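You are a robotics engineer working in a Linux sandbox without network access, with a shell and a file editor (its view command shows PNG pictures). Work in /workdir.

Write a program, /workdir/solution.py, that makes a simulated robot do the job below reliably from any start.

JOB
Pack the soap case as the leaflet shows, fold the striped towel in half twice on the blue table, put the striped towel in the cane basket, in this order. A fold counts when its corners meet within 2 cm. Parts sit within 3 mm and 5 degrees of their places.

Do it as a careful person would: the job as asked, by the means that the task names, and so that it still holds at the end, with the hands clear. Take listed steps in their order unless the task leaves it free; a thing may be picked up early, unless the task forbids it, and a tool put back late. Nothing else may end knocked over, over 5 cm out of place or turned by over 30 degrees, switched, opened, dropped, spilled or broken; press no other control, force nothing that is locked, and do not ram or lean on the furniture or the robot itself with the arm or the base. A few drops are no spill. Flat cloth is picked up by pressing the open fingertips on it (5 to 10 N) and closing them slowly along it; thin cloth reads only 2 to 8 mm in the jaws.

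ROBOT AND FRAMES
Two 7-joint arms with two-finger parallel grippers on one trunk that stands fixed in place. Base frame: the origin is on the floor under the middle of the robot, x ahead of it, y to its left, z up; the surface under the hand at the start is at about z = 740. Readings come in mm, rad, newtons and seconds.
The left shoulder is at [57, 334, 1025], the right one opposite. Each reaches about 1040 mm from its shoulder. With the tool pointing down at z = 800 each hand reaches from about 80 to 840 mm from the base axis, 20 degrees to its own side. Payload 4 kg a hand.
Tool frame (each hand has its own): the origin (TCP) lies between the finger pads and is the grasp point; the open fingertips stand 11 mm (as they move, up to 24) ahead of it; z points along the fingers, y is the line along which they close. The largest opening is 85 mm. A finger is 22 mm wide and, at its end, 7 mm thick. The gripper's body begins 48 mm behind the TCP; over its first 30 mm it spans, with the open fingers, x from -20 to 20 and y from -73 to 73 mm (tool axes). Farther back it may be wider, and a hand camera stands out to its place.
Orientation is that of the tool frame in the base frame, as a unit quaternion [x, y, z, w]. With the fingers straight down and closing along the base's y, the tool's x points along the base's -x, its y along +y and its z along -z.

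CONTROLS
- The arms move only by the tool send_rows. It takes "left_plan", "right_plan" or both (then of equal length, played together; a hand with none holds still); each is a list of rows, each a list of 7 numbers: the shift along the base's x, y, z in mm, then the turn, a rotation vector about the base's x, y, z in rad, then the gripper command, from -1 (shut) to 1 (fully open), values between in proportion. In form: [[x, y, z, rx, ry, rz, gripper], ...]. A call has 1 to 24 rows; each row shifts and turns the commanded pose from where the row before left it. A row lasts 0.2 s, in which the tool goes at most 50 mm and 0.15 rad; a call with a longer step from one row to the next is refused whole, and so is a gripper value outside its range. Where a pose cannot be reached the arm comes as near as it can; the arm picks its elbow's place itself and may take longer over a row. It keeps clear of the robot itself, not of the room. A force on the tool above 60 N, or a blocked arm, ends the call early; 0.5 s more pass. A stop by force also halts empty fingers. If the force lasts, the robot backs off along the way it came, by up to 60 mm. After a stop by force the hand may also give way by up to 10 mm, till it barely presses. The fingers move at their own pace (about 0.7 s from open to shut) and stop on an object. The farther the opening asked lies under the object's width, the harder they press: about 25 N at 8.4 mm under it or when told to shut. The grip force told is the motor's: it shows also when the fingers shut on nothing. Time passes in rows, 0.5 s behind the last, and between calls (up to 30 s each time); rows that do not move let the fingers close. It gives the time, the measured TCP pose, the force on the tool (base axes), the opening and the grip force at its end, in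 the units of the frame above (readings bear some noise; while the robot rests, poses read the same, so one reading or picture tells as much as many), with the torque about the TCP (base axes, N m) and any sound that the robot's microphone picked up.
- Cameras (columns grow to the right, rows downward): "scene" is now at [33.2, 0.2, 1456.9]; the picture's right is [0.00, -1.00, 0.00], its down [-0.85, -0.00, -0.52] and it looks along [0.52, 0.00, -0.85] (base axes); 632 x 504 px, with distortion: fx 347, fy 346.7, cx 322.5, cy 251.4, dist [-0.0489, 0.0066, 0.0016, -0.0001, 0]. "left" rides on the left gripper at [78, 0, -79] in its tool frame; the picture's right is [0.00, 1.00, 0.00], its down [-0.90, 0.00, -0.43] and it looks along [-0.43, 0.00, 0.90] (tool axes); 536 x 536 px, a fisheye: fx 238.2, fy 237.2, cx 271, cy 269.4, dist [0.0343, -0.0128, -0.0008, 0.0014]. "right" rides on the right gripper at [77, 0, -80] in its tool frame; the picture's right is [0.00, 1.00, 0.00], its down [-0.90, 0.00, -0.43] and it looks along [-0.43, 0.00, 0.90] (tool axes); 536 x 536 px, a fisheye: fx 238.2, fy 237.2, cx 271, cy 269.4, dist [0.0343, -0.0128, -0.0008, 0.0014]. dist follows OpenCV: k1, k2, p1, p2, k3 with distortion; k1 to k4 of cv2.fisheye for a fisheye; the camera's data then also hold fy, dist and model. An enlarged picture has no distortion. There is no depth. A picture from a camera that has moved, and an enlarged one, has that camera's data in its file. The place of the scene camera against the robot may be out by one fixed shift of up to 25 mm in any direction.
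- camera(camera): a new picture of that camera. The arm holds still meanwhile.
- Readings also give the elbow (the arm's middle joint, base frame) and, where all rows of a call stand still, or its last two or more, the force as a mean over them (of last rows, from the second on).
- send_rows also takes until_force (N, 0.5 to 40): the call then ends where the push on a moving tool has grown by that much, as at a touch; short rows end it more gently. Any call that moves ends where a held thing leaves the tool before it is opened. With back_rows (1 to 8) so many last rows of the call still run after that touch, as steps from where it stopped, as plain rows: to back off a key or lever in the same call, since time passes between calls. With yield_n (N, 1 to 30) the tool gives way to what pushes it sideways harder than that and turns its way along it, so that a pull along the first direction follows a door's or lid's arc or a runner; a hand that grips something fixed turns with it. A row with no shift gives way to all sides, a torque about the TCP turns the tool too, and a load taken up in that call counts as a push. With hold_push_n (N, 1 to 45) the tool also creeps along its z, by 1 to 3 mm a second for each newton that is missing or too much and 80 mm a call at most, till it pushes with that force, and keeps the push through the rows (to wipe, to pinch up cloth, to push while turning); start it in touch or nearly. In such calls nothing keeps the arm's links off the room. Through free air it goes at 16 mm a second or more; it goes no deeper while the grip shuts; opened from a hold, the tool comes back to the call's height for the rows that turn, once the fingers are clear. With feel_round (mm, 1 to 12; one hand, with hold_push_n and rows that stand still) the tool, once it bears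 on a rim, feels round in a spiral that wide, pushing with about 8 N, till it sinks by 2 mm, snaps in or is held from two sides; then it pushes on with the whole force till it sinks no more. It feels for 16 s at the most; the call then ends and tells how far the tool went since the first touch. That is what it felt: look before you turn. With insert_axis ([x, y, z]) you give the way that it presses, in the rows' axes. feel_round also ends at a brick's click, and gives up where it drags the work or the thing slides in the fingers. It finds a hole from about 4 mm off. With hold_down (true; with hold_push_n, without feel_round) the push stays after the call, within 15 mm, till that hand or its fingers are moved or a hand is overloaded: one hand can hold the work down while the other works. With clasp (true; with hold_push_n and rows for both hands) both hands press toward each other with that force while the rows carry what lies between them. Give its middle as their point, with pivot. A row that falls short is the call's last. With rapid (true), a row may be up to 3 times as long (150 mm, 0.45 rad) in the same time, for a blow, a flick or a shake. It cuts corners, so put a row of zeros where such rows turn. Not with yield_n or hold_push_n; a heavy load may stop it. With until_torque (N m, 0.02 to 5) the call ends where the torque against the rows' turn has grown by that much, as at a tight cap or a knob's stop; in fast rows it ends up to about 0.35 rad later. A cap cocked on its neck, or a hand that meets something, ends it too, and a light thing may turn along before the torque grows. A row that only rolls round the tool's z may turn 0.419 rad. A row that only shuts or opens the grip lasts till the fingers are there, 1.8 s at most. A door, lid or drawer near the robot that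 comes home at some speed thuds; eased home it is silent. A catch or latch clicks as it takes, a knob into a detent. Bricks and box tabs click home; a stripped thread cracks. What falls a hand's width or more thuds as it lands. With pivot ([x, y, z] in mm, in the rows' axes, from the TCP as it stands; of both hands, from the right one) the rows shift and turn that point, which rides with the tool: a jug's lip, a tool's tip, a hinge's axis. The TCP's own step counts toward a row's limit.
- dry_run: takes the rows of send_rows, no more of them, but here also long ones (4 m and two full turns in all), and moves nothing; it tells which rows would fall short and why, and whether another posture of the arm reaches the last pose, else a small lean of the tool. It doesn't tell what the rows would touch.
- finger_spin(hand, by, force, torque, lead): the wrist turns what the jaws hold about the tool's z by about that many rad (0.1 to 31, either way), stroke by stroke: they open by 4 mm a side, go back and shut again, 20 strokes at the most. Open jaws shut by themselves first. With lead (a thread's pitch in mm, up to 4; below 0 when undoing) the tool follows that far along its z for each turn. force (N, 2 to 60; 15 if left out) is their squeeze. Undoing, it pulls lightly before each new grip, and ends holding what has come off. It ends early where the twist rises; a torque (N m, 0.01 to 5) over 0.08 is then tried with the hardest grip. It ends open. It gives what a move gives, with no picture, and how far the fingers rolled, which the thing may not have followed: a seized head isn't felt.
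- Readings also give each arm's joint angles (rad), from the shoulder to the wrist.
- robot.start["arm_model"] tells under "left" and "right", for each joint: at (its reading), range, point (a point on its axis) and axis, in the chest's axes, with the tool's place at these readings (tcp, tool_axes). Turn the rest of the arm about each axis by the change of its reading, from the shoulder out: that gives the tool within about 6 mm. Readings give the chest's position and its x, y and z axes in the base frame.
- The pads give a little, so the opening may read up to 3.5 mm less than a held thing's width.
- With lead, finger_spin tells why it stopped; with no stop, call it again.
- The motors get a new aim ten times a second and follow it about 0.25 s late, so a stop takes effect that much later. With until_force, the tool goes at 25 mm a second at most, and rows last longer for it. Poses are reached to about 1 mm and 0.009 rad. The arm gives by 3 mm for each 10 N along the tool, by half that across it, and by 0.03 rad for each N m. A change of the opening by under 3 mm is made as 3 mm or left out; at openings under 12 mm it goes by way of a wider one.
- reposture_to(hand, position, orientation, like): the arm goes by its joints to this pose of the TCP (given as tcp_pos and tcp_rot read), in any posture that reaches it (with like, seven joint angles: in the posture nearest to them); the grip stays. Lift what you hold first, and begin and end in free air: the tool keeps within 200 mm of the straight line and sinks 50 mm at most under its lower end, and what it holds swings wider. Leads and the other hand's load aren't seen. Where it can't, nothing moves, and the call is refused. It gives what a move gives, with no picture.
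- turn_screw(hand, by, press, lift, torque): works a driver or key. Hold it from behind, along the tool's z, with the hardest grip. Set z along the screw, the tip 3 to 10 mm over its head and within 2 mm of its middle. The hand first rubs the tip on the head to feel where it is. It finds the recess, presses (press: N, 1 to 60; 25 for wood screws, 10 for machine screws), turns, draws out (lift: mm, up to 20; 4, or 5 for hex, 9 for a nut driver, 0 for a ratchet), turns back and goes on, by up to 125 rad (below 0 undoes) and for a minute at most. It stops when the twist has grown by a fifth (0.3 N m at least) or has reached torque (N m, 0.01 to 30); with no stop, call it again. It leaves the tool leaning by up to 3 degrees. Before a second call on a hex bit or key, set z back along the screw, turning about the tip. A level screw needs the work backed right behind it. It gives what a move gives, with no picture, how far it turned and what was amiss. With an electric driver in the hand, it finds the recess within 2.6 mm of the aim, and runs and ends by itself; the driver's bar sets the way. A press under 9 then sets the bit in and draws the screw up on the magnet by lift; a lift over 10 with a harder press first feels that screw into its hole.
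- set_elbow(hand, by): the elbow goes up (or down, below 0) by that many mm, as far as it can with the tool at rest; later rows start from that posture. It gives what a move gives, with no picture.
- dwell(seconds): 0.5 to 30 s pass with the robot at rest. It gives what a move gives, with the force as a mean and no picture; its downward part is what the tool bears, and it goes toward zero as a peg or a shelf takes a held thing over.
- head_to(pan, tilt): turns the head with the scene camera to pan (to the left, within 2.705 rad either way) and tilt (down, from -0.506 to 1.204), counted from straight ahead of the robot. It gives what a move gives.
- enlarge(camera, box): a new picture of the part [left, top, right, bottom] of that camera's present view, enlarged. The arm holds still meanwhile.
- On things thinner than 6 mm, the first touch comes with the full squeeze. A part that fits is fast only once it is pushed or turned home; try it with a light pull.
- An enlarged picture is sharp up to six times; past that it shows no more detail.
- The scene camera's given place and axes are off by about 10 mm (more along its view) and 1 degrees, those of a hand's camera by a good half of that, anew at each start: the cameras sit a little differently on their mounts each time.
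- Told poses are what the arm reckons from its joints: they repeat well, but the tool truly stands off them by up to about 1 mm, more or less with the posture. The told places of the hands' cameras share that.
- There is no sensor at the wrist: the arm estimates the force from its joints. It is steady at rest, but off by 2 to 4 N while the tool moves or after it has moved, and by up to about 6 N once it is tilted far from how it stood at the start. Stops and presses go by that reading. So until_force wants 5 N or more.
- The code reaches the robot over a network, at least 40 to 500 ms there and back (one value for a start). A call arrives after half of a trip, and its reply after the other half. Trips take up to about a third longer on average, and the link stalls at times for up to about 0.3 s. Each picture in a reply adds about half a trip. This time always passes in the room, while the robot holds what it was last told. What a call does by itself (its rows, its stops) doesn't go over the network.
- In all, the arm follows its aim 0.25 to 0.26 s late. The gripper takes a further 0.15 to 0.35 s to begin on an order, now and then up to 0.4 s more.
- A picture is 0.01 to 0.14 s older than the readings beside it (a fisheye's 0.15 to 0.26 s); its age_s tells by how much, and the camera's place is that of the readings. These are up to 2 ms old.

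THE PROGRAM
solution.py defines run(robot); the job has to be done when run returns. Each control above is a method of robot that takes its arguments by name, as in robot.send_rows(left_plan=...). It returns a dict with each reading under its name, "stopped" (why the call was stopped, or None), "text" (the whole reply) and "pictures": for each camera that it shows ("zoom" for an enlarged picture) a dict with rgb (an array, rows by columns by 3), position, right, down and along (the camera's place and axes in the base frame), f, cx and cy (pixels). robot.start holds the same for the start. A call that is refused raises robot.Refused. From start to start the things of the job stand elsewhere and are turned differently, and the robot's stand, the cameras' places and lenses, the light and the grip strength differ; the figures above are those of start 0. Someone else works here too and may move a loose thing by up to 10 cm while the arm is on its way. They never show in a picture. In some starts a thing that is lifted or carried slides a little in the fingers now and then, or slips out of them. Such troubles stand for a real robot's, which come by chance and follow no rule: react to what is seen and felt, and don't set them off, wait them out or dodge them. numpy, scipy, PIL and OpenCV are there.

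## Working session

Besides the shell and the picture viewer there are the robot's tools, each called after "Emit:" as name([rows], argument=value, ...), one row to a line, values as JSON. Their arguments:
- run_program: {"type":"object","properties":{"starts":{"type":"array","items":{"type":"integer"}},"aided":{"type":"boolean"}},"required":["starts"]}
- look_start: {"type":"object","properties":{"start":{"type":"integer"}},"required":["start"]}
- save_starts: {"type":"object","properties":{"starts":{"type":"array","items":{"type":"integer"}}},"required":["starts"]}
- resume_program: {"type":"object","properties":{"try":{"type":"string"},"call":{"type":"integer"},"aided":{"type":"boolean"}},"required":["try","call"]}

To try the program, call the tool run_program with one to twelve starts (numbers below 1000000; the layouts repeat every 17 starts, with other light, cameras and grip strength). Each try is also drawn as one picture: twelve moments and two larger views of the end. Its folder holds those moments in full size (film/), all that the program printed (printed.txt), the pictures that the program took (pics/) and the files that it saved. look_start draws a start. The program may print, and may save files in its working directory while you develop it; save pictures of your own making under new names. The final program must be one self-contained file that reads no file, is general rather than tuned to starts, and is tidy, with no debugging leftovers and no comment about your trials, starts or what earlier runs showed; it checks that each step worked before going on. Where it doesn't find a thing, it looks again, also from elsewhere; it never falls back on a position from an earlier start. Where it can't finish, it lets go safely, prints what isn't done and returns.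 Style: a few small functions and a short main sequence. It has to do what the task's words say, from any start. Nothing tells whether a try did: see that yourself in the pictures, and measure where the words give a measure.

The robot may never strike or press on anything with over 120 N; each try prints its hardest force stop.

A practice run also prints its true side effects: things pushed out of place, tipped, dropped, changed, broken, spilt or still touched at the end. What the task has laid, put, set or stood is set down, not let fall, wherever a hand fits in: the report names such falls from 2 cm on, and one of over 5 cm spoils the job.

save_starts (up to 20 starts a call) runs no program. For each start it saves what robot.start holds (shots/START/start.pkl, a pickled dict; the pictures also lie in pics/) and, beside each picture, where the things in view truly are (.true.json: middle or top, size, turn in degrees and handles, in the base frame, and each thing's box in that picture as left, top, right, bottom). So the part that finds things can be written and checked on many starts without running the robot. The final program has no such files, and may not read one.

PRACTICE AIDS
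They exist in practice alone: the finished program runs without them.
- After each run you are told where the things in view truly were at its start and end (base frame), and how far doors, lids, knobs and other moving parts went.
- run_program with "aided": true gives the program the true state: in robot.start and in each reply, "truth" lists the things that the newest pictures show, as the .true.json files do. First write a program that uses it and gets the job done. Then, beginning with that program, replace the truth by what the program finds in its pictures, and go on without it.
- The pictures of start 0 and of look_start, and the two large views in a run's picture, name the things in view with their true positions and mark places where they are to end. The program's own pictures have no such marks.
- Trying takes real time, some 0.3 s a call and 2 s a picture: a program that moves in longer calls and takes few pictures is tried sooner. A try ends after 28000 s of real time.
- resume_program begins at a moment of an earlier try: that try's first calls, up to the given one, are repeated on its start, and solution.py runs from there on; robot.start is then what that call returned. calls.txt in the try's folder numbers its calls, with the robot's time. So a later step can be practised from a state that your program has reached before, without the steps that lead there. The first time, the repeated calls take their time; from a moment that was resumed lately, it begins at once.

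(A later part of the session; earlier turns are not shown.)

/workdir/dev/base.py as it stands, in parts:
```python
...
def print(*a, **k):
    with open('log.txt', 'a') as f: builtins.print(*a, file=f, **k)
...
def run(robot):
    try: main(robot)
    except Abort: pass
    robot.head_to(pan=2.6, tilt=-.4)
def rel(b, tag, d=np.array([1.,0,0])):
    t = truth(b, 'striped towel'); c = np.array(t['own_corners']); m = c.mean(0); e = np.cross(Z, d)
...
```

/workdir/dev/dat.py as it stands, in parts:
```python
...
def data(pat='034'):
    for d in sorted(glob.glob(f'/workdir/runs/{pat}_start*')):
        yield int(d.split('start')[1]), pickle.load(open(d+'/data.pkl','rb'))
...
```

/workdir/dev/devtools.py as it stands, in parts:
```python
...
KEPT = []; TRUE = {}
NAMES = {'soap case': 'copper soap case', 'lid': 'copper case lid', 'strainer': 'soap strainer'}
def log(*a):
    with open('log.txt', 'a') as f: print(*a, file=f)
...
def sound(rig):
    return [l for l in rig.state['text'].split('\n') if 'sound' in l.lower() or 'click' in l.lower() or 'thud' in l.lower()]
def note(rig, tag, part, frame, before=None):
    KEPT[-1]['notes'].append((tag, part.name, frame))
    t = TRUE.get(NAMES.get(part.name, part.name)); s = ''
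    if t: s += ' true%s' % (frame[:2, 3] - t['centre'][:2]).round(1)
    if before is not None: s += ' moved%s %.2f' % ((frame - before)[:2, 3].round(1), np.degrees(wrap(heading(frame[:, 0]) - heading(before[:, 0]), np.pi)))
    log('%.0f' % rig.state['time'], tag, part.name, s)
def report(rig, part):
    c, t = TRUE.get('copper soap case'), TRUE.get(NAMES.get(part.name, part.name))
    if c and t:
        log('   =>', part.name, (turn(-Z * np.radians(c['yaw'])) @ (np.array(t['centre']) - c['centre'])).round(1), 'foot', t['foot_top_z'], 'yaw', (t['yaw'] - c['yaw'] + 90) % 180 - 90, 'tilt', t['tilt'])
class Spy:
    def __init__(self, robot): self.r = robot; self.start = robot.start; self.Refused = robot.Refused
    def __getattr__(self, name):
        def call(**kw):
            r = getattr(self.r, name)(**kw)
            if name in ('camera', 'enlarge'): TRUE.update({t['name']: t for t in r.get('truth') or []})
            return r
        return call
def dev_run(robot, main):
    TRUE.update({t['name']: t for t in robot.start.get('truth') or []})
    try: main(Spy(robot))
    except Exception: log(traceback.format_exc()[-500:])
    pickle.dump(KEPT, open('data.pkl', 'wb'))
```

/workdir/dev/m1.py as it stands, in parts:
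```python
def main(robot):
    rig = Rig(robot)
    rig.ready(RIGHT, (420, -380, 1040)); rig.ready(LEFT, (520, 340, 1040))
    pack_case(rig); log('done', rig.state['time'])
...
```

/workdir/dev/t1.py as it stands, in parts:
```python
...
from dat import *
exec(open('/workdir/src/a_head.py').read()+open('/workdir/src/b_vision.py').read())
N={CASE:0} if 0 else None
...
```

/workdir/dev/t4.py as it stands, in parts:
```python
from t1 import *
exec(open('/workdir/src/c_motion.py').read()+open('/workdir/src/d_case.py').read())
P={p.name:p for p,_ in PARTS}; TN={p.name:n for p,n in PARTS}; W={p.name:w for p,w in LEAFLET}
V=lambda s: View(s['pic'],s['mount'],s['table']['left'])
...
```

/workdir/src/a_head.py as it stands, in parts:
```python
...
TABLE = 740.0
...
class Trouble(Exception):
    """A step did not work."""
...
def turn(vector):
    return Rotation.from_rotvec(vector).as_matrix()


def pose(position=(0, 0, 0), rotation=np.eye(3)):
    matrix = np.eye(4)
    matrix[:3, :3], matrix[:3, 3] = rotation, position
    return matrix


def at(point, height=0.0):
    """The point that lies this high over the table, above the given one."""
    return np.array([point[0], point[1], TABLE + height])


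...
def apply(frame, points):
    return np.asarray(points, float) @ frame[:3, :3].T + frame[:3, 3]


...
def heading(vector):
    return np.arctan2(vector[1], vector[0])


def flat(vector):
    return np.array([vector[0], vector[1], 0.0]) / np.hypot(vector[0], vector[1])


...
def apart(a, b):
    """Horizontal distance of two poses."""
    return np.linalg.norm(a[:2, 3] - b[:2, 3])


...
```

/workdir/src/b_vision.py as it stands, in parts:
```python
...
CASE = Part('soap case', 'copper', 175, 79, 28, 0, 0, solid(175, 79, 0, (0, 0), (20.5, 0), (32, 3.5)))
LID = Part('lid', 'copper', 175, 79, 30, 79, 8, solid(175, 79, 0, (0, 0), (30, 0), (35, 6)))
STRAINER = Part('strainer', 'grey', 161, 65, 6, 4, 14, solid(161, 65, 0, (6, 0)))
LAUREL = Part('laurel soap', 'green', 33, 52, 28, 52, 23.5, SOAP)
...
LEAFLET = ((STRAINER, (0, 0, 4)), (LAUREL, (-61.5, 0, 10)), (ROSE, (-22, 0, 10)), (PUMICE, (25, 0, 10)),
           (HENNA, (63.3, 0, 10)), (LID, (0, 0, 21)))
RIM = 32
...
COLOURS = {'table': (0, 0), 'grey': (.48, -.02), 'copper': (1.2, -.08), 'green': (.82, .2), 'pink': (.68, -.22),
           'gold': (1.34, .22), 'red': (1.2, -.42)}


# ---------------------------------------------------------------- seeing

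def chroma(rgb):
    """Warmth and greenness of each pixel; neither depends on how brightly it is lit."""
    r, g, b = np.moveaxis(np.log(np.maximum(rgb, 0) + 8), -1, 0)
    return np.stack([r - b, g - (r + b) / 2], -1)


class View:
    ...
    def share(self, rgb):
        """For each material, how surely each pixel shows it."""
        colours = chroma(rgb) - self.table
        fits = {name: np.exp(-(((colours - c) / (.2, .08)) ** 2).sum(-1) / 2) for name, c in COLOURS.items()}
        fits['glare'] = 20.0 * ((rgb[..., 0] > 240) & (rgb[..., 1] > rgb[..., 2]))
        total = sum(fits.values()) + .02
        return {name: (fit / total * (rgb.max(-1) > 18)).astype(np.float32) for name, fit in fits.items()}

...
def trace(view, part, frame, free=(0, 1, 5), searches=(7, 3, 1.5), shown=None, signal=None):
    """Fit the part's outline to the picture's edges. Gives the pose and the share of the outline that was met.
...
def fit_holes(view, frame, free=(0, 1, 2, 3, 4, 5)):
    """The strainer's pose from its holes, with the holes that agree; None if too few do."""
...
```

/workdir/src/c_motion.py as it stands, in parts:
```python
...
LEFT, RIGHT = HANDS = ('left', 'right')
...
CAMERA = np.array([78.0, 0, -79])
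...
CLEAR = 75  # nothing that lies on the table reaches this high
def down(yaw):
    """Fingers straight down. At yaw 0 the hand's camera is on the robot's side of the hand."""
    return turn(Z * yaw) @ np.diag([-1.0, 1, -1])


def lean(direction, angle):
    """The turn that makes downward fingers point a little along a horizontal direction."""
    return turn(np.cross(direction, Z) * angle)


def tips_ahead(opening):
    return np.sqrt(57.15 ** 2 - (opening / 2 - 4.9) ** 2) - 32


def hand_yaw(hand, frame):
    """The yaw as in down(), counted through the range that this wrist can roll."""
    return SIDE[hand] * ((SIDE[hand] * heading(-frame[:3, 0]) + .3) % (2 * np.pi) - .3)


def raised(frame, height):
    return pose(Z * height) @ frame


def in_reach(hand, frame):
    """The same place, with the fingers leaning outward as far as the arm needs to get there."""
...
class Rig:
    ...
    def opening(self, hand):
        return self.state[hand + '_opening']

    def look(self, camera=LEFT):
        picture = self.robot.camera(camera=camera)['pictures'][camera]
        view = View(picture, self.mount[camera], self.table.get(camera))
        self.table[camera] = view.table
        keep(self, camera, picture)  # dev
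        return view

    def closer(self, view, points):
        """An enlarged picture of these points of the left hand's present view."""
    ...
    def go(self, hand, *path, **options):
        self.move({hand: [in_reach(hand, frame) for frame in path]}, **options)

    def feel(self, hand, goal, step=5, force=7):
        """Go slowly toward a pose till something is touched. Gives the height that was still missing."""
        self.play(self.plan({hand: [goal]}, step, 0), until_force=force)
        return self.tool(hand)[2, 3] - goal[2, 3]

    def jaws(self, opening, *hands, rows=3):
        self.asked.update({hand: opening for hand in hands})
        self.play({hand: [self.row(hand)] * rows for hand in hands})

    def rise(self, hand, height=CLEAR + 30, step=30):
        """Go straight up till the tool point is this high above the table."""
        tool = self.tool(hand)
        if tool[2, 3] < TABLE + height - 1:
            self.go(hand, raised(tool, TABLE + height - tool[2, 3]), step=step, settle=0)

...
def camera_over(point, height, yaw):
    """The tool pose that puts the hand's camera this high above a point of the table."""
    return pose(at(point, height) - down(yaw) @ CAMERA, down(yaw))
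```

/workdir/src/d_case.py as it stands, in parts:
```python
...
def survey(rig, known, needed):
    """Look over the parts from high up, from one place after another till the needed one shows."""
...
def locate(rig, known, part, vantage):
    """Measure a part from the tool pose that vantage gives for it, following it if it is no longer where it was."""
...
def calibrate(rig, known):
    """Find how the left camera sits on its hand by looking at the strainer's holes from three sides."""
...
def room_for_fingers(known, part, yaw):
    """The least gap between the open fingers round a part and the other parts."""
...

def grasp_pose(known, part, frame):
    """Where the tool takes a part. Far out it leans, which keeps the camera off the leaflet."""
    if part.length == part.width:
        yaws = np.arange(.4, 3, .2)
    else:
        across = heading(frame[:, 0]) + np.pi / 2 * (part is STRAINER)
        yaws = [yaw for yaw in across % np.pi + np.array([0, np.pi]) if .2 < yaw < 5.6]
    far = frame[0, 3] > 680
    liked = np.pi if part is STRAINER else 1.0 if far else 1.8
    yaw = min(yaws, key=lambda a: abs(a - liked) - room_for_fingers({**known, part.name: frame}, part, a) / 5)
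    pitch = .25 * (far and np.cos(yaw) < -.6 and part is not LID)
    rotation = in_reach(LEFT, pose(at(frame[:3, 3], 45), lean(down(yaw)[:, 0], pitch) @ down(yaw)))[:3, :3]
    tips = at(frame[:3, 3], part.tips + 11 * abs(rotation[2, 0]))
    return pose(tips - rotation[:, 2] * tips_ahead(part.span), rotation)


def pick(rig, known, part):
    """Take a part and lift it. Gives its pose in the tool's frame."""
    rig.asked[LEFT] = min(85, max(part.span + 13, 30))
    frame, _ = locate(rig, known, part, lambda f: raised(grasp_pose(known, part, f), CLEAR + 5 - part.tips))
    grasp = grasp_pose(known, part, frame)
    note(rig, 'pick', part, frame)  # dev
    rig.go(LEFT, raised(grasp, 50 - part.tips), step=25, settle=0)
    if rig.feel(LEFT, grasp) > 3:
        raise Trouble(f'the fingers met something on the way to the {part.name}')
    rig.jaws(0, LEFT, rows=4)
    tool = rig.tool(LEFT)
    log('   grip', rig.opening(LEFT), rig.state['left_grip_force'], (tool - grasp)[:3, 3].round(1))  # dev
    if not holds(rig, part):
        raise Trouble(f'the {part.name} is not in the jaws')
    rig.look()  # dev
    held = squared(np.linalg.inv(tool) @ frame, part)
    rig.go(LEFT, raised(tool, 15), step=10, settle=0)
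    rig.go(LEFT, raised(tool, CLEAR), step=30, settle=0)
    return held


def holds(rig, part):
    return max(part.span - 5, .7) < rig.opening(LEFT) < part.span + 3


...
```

View /workdir/my/a.png

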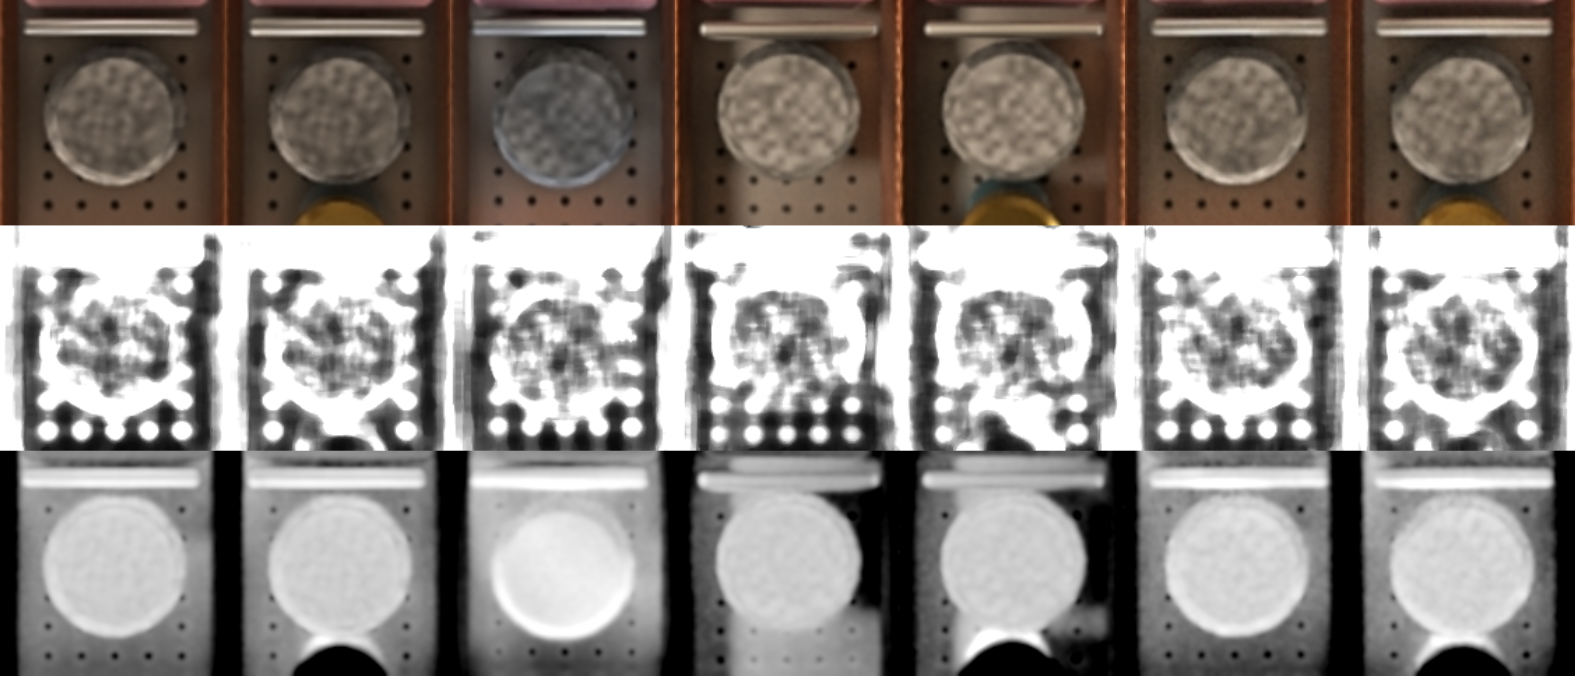

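```bash
cd /workdir; sed -i 's/(LID, (0, 0, 21))/(LID, (0, 0, 22))/' src/b_vision.py; python3 - <<'E'
s=open('src/d_case.py').read()
a=s.index("def grasp_pose")
s=s[:a]+'''def grasp_pose(known, part, frame):
    """Where the tool takes a part. Far out it leans, which keeps the camera off the leaflet."""
    if part.length == part.width:
        yaws = np.arange(.4, 3, .2)
    else:
        across = heading(frame[:, 0]) + np.pi / 2 * (part is STRAINER)
        yaws = [yaw for yaw in across % np.pi + np.array([0, np.pi]) if .2 < yaw < 5.6]
    far = frame[0, 3] > 680
    liked = np.pi if part is STRAINER else 1.0 if far else 1.8
    yaw = min(yaws, key=lambda a: abs(a - liked) - room_for_fingers({**known, part.name: frame}, part, a) / 5)
    pitch = .25 * (far and np.cos(yaw) < -.6 and part is not LID)
    rotation = in_reach(LEFT, pose(at(frame[:3, 3], 45), lean(down(yaw)[:, 0], pitch) @ down(yaw)))[:3, :3]
    tips = frame[:3, 3] + Z * (part.tips + 11 * abs(rotation[2, 0]))
    return pose(tips - rotation[:, 2] * tips_ahead(part.span), rotation)


def holds(rig, part):
    return max(part.span - 5, .7) < rig.opening(LEFT) < part.span + 3


def squared(held, part):
    """The pose in the hand once the jaws have centred the part and squared it to their pads."""
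    up = held[:3, 2] * (1, 0, 1) / np.hypot(held[0, 2], held[2, 2])
    axes = (Y, np.cross(up, Y), up) if part is STRAINER else (np.cross(-Y, up), -Y, up)
    return pose(held[:3, 3] * (1, 0, 1), np.array(axes).T)


def grip(rig, part, frame, grasp):
    """Come down round a part and shut the jaws. Gives its pose in the tool's frame."""
    rig.asked[LEFT] = min(85, max(part.span + 13, 30))
    rig.go(LEFT, raised(grasp, 44 - part.tips), step=25, settle=0)
    if rig.feel(LEFT, grasp) > 3:
        raise Trouble(f'the fingers met something on the way to the {part.name}')
    rig.jaws(0, LEFT, rows=4)
    log('   grip', rig.opening(LEFT), rig.state['left_grip_force'], (rig.tool(LEFT) - grasp)[:3, 3].round(1))  # dev
    if not holds(rig, part):
        raise Trouble(f'the {part.name} is not in the jaws')
    return squared(np.linalg.inv(rig.tool(LEFT)) @ frame, part)


def let_go(rig):
    rig.jaws(np.clip(rig.opening(LEFT) + 8, 20, 85), LEFT)
    rig.rise(LEFT, CLEAR + 45)


def seen_in_hand(rig, view, part, held):
    """The part's pose in the hand as the picture shows it, for it may have slid."""
    tool = rig.tool(LEFT)
    if not holds(rig, part):
        raise Trouble(f'the {part.name} has slipped out')
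    if part is STRAINER:
        fit = fit_holes(view, tool @ held)
        seen, met = (fit[0], len(fit[1]) / 40) if fit else (tool @ held, 0)
    else:
        def shown(points):
            return points[:, 0] > 25 if part is LID else (abs(points[:, 0]) > 11) | (points[:, 2] < part.tips - 10)

        seen, met = trace(view, part, tool @ held, (0, 2), shown=shown)
        log('   xz', (np.linalg.inv(tool @ held) @ seen)[:3, 3].round(1), round(met, 2))  # dev
        if abs((seen - tool @ held)[2, 3]) < 2.5:
            seen, met = trace(view, part, tool @ held, (0,), (3, 1.5), shown)
    inhand(rig, part, tool @ held, seen, met)  # dev
    return np.linalg.inv(tool) @ seen if met > .5 else held


def case_axes(frame):
    """The case's frame with x toward the robot's right, as on the leaflet."""
    return frame if frame[1, 0] < 0 else frame @ pose(rotation=turn(Z * np.pi))


def find_case(rig, known, vantage, filled):
    """The case's pose and the picture it came from. The holes of the strainer in it tell it best."""
    before = known.get(CASE.name)
    case, view = locate(rig, known, CASE, vantage)
    if before is None or case[:3, 0] @ before[:3, 0] < 0:
        case = case @ pose(rotation=turn(Z * np.pi))
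    holes = filled and fit_holes(view, raised(case, 4), (0, 1, 5))
    if holes and apart(holes[0], case) < 2:
        case = raised(holes[0], -4)
    elif not filled:
        case = trace(rig.closer(view, apply(case, CASE.hull)), CASE, case, searches=(1.5, 1))[0]
    known[CASE.name] = case_axes(case)
    note(rig, 'case', CASE, case, before)  # dev
    return known[CASE.name], view


def tool_for(place, held):
    """The tool pose that puts a held part in its place; of the two ways round, the one that suits the wrist."""
    ways = [place @ pose(rotation=turn(Z * half)) @ np.linalg.inv(held) for half in (0, np.pi)]
    return min(ways, key=lambda tool: abs(hand_yaw(LEFT, tool) - 2.4))


def aim(rig, known, part, held):
    """Bring the held part near the case and look at both. Gives the case's pose and the pose in the hand."""
    def vantage(case):
        rotation = tool_for(case, held)[:3, :3]
        shift, height = (5, 180) if part is LID else (-15, 210)
        return pose(at(case[:3, 3] + flat(rotation[:, 0]) * shift, height) - rotation @ CAMERA, rotation)

    if part is not LID:
        case, view = find_case(rig, known, vantage, part is not STRAINER)
        return case, seen_in_hand(rig, view, part, held)
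    case = known[CASE.name]
    rig.go(LEFT, vantage(case), settle=2)
    view, side = rig.look(), rig.tool(LEFT)[:3, 0] @ case[:3, 0]
    seen, met = trace(view, CASE, case, shown=lambda points: points[:, 0] * side > 30)
    log('   case under lid', (seen - case)[:2, 3].round(1), round(met, 2))  # dev
    if met < .6 or apart(seen, case) > 2:
        raise Trouble('the soap case has moved')
    return case, seen_in_hand(rig, view, part, held)


def insert(rig, part, place, held):
    """Lower the held part into its place, trying a little to each side if it meets the rim."""
    goal, depth = tool_for(place, held), TABLE + RIM - place[2, 3]
    rig.go(LEFT, raised(goal, depth + CLEAR - RIM), raised(goal, depth + 18), step=30, settle=0)
    for shift in ((0, 0), (1, 0), (-1, 0), (0, 1), (0, -1), (1, 1), (-1, -1), (1, -1), (-1, 1)):
        target = pose(place[:3, :2] @ shift * .8) @ goal
        rig.go(LEFT, raised(target, depth + 4), step=10, settle=0)
        missing = rig.feel(LEFT, raised(target, -1), step=3) - 1
        log('   down', shift, 'missing %.1f' % missing, (rig.tool(LEFT) - target)[:2, 3].round(1), rig.state['left_contact_force'], sound(rig))  # dev
        if not holds(rig, part):
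            return
        if missing < 4:
            rig.feel(LEFT, raised(target, -8), step=1.5, force=12 if part is LID else 6)
            log('   press %.1f' % (rig.tool(LEFT) - target)[2, 3], sound(rig))  # dev
            return
    raise Trouble(f'the {part.name} does not go in')


def put_back(rig, part, grasp):
    """Set what the hand may still hold down where it was taken."""
    if holds(rig, part):
        rig.rise(LEFT, grasp[2, 3] - TABLE + CLEAR)
        rig.go(LEFT, raised(grasp, CLEAR), raised(grasp, 20), step=30, settle=0)
        rig.feel(LEFT, raised(grasp, -3))
    let_go(rig)


def carry_in(rig, known, part, where):
    """Take a part from the table and set it in its place in the case."""
    rig.asked[LEFT] = min(85, max(part.span + 13, 30))
    frame, _ = locate(rig, known, part, lambda f: raised(grasp_pose(known, part, f), CLEAR + 5 - part.tips))
    note(rig, 'pick', part, frame)  # dev
    grasp = grasp_pose(known, part, frame)
    try:
        held = grip(rig, part, frame, grasp)
        rig.go(LEFT, raised(grasp, 12), raised(grasp, CLEAR), step=20, settle=0)
        case, held = aim(rig, known, part, held)
        insert(rig, part, case @ pose(where), held)
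    except Trouble:
        put_back(rig, part, grasp)
        raise
    let_go(rig)


def inspect(rig, known, part, where):
    """Look at the case from above. Gives the part's place and its pose, or None if it is not near that place."""
    def vantage(case):
        return camera_over(apply(case, (where[0] / 3, 0, 0)), 190, hand_yaw(LEFT, rig.tool(LEFT)))

    if part is LID:
        place = known[CASE.name] @ pose(where)
        rig.go(LEFT, vantage(known[CASE.name]), settle=2)
        frame, met = trace(rig.look(), LID, place, (0, 1, 2, 5))
        return place, frame if met > .6 else None
    case, view = find_case(rig, known, vantage, True)
    place = case @ pose(where)
    if part is STRAINER:
        holes = fit_holes(view, place)
        return place, holes[0] if holes else None
    toward = (np.array(COLOURS[part.colour]) - INSIDE_CASE) / np.square(COLOUR_SPREAD)
    frame, met = trace(view, part, place, signal=lambda rgb: chroma(rgb) @ (200 * toward / np.linalg.norm(toward)))
    return place, frame if met > .5 else None


def misplaced(place, frame):
    """How far a part is from its place, as a share of what is allowed."""
    offset = np.linalg.inv(place) @ frame
    return max(np.linalg.norm(offset[:3, 3]) / 3, np.linalg.norm(Rotation.from_matrix(offset[:3, :3]).as_rotvec()) / .087)


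def adjust(rig, part, frame, place):
    """Take a part that stands a little off in the case, and set it right."""
    upright = pose(rotation=down(np.pi / 2 * (part is STRAINER))) @ pose(-Z * (part.tips + tips_ahead(part.span)))
    grasp = tool_for(frame, np.linalg.inv(upright))
    rig.asked[LEFT] = min(85, max(part.span + 13, 30))
    rig.go(LEFT, raised(grasp, CLEAR - part.tips), settle=0)
    goal = tool_for(place, grip(rig, part, frame, grasp))
    rig.go(LEFT, raised(grasp, 4), raised(goal, 4), step=4)
    rig.feel(LEFT, raised(goal, -3), step=1.5, force=6)
    let_go(rig)


def pack(rig, known, part, where):
    """Get one part into its place, looking each time how it has come to stand."""
    place = frame = None
    for _ in range(6):
        try:
            if frame is None:
                carry_in(rig, known, part, where)
            else:
                adjust(rig, part, frame, place)
        except Trouble as trouble:
            print(f'Trying again: {trouble}.')
            log('TROUBLE', trouble)  # dev
            let_go(rig)
            find_case(rig, known, lambda case: camera_over(case[:3, 3], 190, np.pi / 2), part is not STRAINER)
        place, frame = inspect(rig, known, part, where)
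        report(rig, part, place, frame)  # dev
        if frame is not None and misplaced(place, frame) < .6:
            known.pop(part.name, None)
            return
    raise Trouble(f'the {part.name} is not in its place')


def pack_case(rig):
    known = {}
    calibrate(rig, known)
    survey(rig, known, CASE)
    for part, where in LEAFLET:
        pack(rig, known, part, where)


'''
s=s.replace('''    before = known.get(CASE.name)
    case, view = locate(rig, known, CASE, vantage)
    if before is None or case[:3, 0] @ before[:3, 0] < 0:
        case = case @ pose(rotation=turn(Z * np.pi))
''','''    before = known.get(CASE.name)  # dev
    case, view = locate(rig, known, CASE, vantage)
''')
open('src/d_case.py','w').write(s)
s=open('src/b_vision.py').read()
s=s.replace("""'red': (1.2, -.42)}
""","""'red': (1.2, -.42)}
COLOUR_SPREAD = (.2, .08)
INSIDE_CASE = (.8, -.05)
""").replace("(colours - c) / (.2, .08))","(colours - c) / COLOUR_SPREAD)")
open('src/b_vision.py','w').write(s)
s=open('dev/devtools.py').read()
a=s.index("def report"); b=s.index("class Spy")
s=s[:a]+'''def report(rig, part, place, frame):
    c, t = TRUE.get('copper soap case'), TRUE.get(NAMES.get(part.name, part.name)); s = ''
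    if c and t: s = 'true %s foot %d yaw %d tilt %d' % ((turn(-Z * heading(place[:, 0])) @ (np.array(t['centre']) - c['centre']))[:2].round(1), t['foot_top_z'][0], (t['yaw'] - c['yaw'] + 90) % 180 - 90, t['tilt'])
    log('   =>', part.name, None if frame is None else (np.linalg.inv(place) @ frame)[:3, 3].round(1), frame is not None and round(misplaced(place, frame), 2), s)
def inhand(rig, part, want, seen, met):
    d = np.linalg.inv(want) @ seen; t = TRUE.get(NAMES.get(part.name, part.name)); s = ''
    KEPT[-1]['notes'].append(('inhand', part.name, want))
    if t: s = 'true %s tilt %d' % ((apply(np.linalg.inv(want), t['centre']) - Z * t['size'][2] / 2).round(1), t['tilt'])
    log('   in hand', d[:3, 3].round(1), np.degrees(Rotation.from_matrix(d[:3, :3]).as_rotvec()).round(1), round(met, 2), s)
'''+s[b:]
s=s.replace("    pickle.dump(KEPT","    robot.head_to(pan=2.6, tilt=-.4)\n    pickle.dump(KEPT")
open('dev/devtools.py','w').write(s)
E
cat > dev/build.sh <<'E'
#!/bin/bash
# usage: build.sh main.py
cd /workdir; cat src/a_head.py src/b_vision.py src/c_motion.py src/d_case.py $(ls src/e_*.py 2>/dev/null) dev/devtools.py $1 > solution.py; python3 -c "exec(open('solution.py').read())" && python3 -m pyflakes solution.py 2>/dev/null | head
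E
chmod +x dev/build.sh; dev/build.sh dev/m1.py; cd dev; python3 - <<'E'
from t4 import *
for n,D in data('035'):
    o=[]
    for s in [s for s in D if s['notes'] and s['notes'][0][0]=='after'][-1:]:
        v=V(s); case=case_axes(s['notes'][0][2])
        for part,where in LEAFLET[1:5]:
            toward = (np.array(COLOURS[part.colour]) - INSIDE_CASE) / np.square(COLOUR_SPREAD); place=case@pose(where)
            frame, met = trace(v, part, place, signal=lambda rgb: chroma(rgb) @ (200 * toward / np.linalg.norm(toward)))
            o.append('%s %.2f %.2f'%((np.linalg.inv(place)@frame)[:2,3].round(1),met,misplaced(place,frame)))
    print(n,*o)
g=pose(rotation=down(0))@pose(-Z*40); print(squared(np.linalg.inv(g),LAUREL).round(2))
E
```

```text
697 [-0.2 -0. ] 0.72 0.13 [-0.3  0.6] 0.60 0.41 [1.2 0.1] 0.54 0.41 [-0.2  0.9] 0.56 0.29
698 [ 0.7 -0.1] 0.70 0.25 [-0.7  2.2] 0.56 0.77 [2.6 0. ] 0.71 0.88 [1.3 0.5] 0.54 0.45
701 [0.4 1.8] 0.53 0.62 [-2.5  0.9] 0.76 0.90 [-0.4  1.3] 0.42 0.44 [-1.2 -2.3] 0.40 0.87
709 [1.7 1.6] 0.56 0.78 [-1.8  0.9] 0.57 0.67 [0.9 0.7] 0.56 0.39 [-0.2  0.1] 0.54 0.07
[[ 1. -0. -0. -0.]
 [ 0. -1.  0.  0.]
 [-0. -0. -1. 40.]
 [ 0.  0.  0.  1.]]
```

```bash
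cd /workdir && ls && wc -l src/* dev/*.py
```

```text
dev
my
pics
runs
shots
solution.py
src
start0
   83 src/a_head.py
  225 src/b_vision.py
  144 src/c_motion.py
  301 src/d_case.py
  391 dev/base.py
    7 dev/crop.py
   25 dev/d1.py
   11 dev/dat.py
   41 dev/devtools.py
   44 dev/e1.py
   38 dev/e2.py
   12 dev/e3.py
   13 dev/e4.py
   34 dev/fitleaf.py
   22 dev/kin.py
   38 dev/leaf.py
    5 dev/m1.py
   15 dev/mont.py
   20 dev/rect.py
   16 dev/t1.py
   21 dev/t2.py
   22 dev/t3.py
   30 dev/t4.py
   23 dev/t5.py
   10 dev/t6.py
    4 dev/util.py
 1595 total
```

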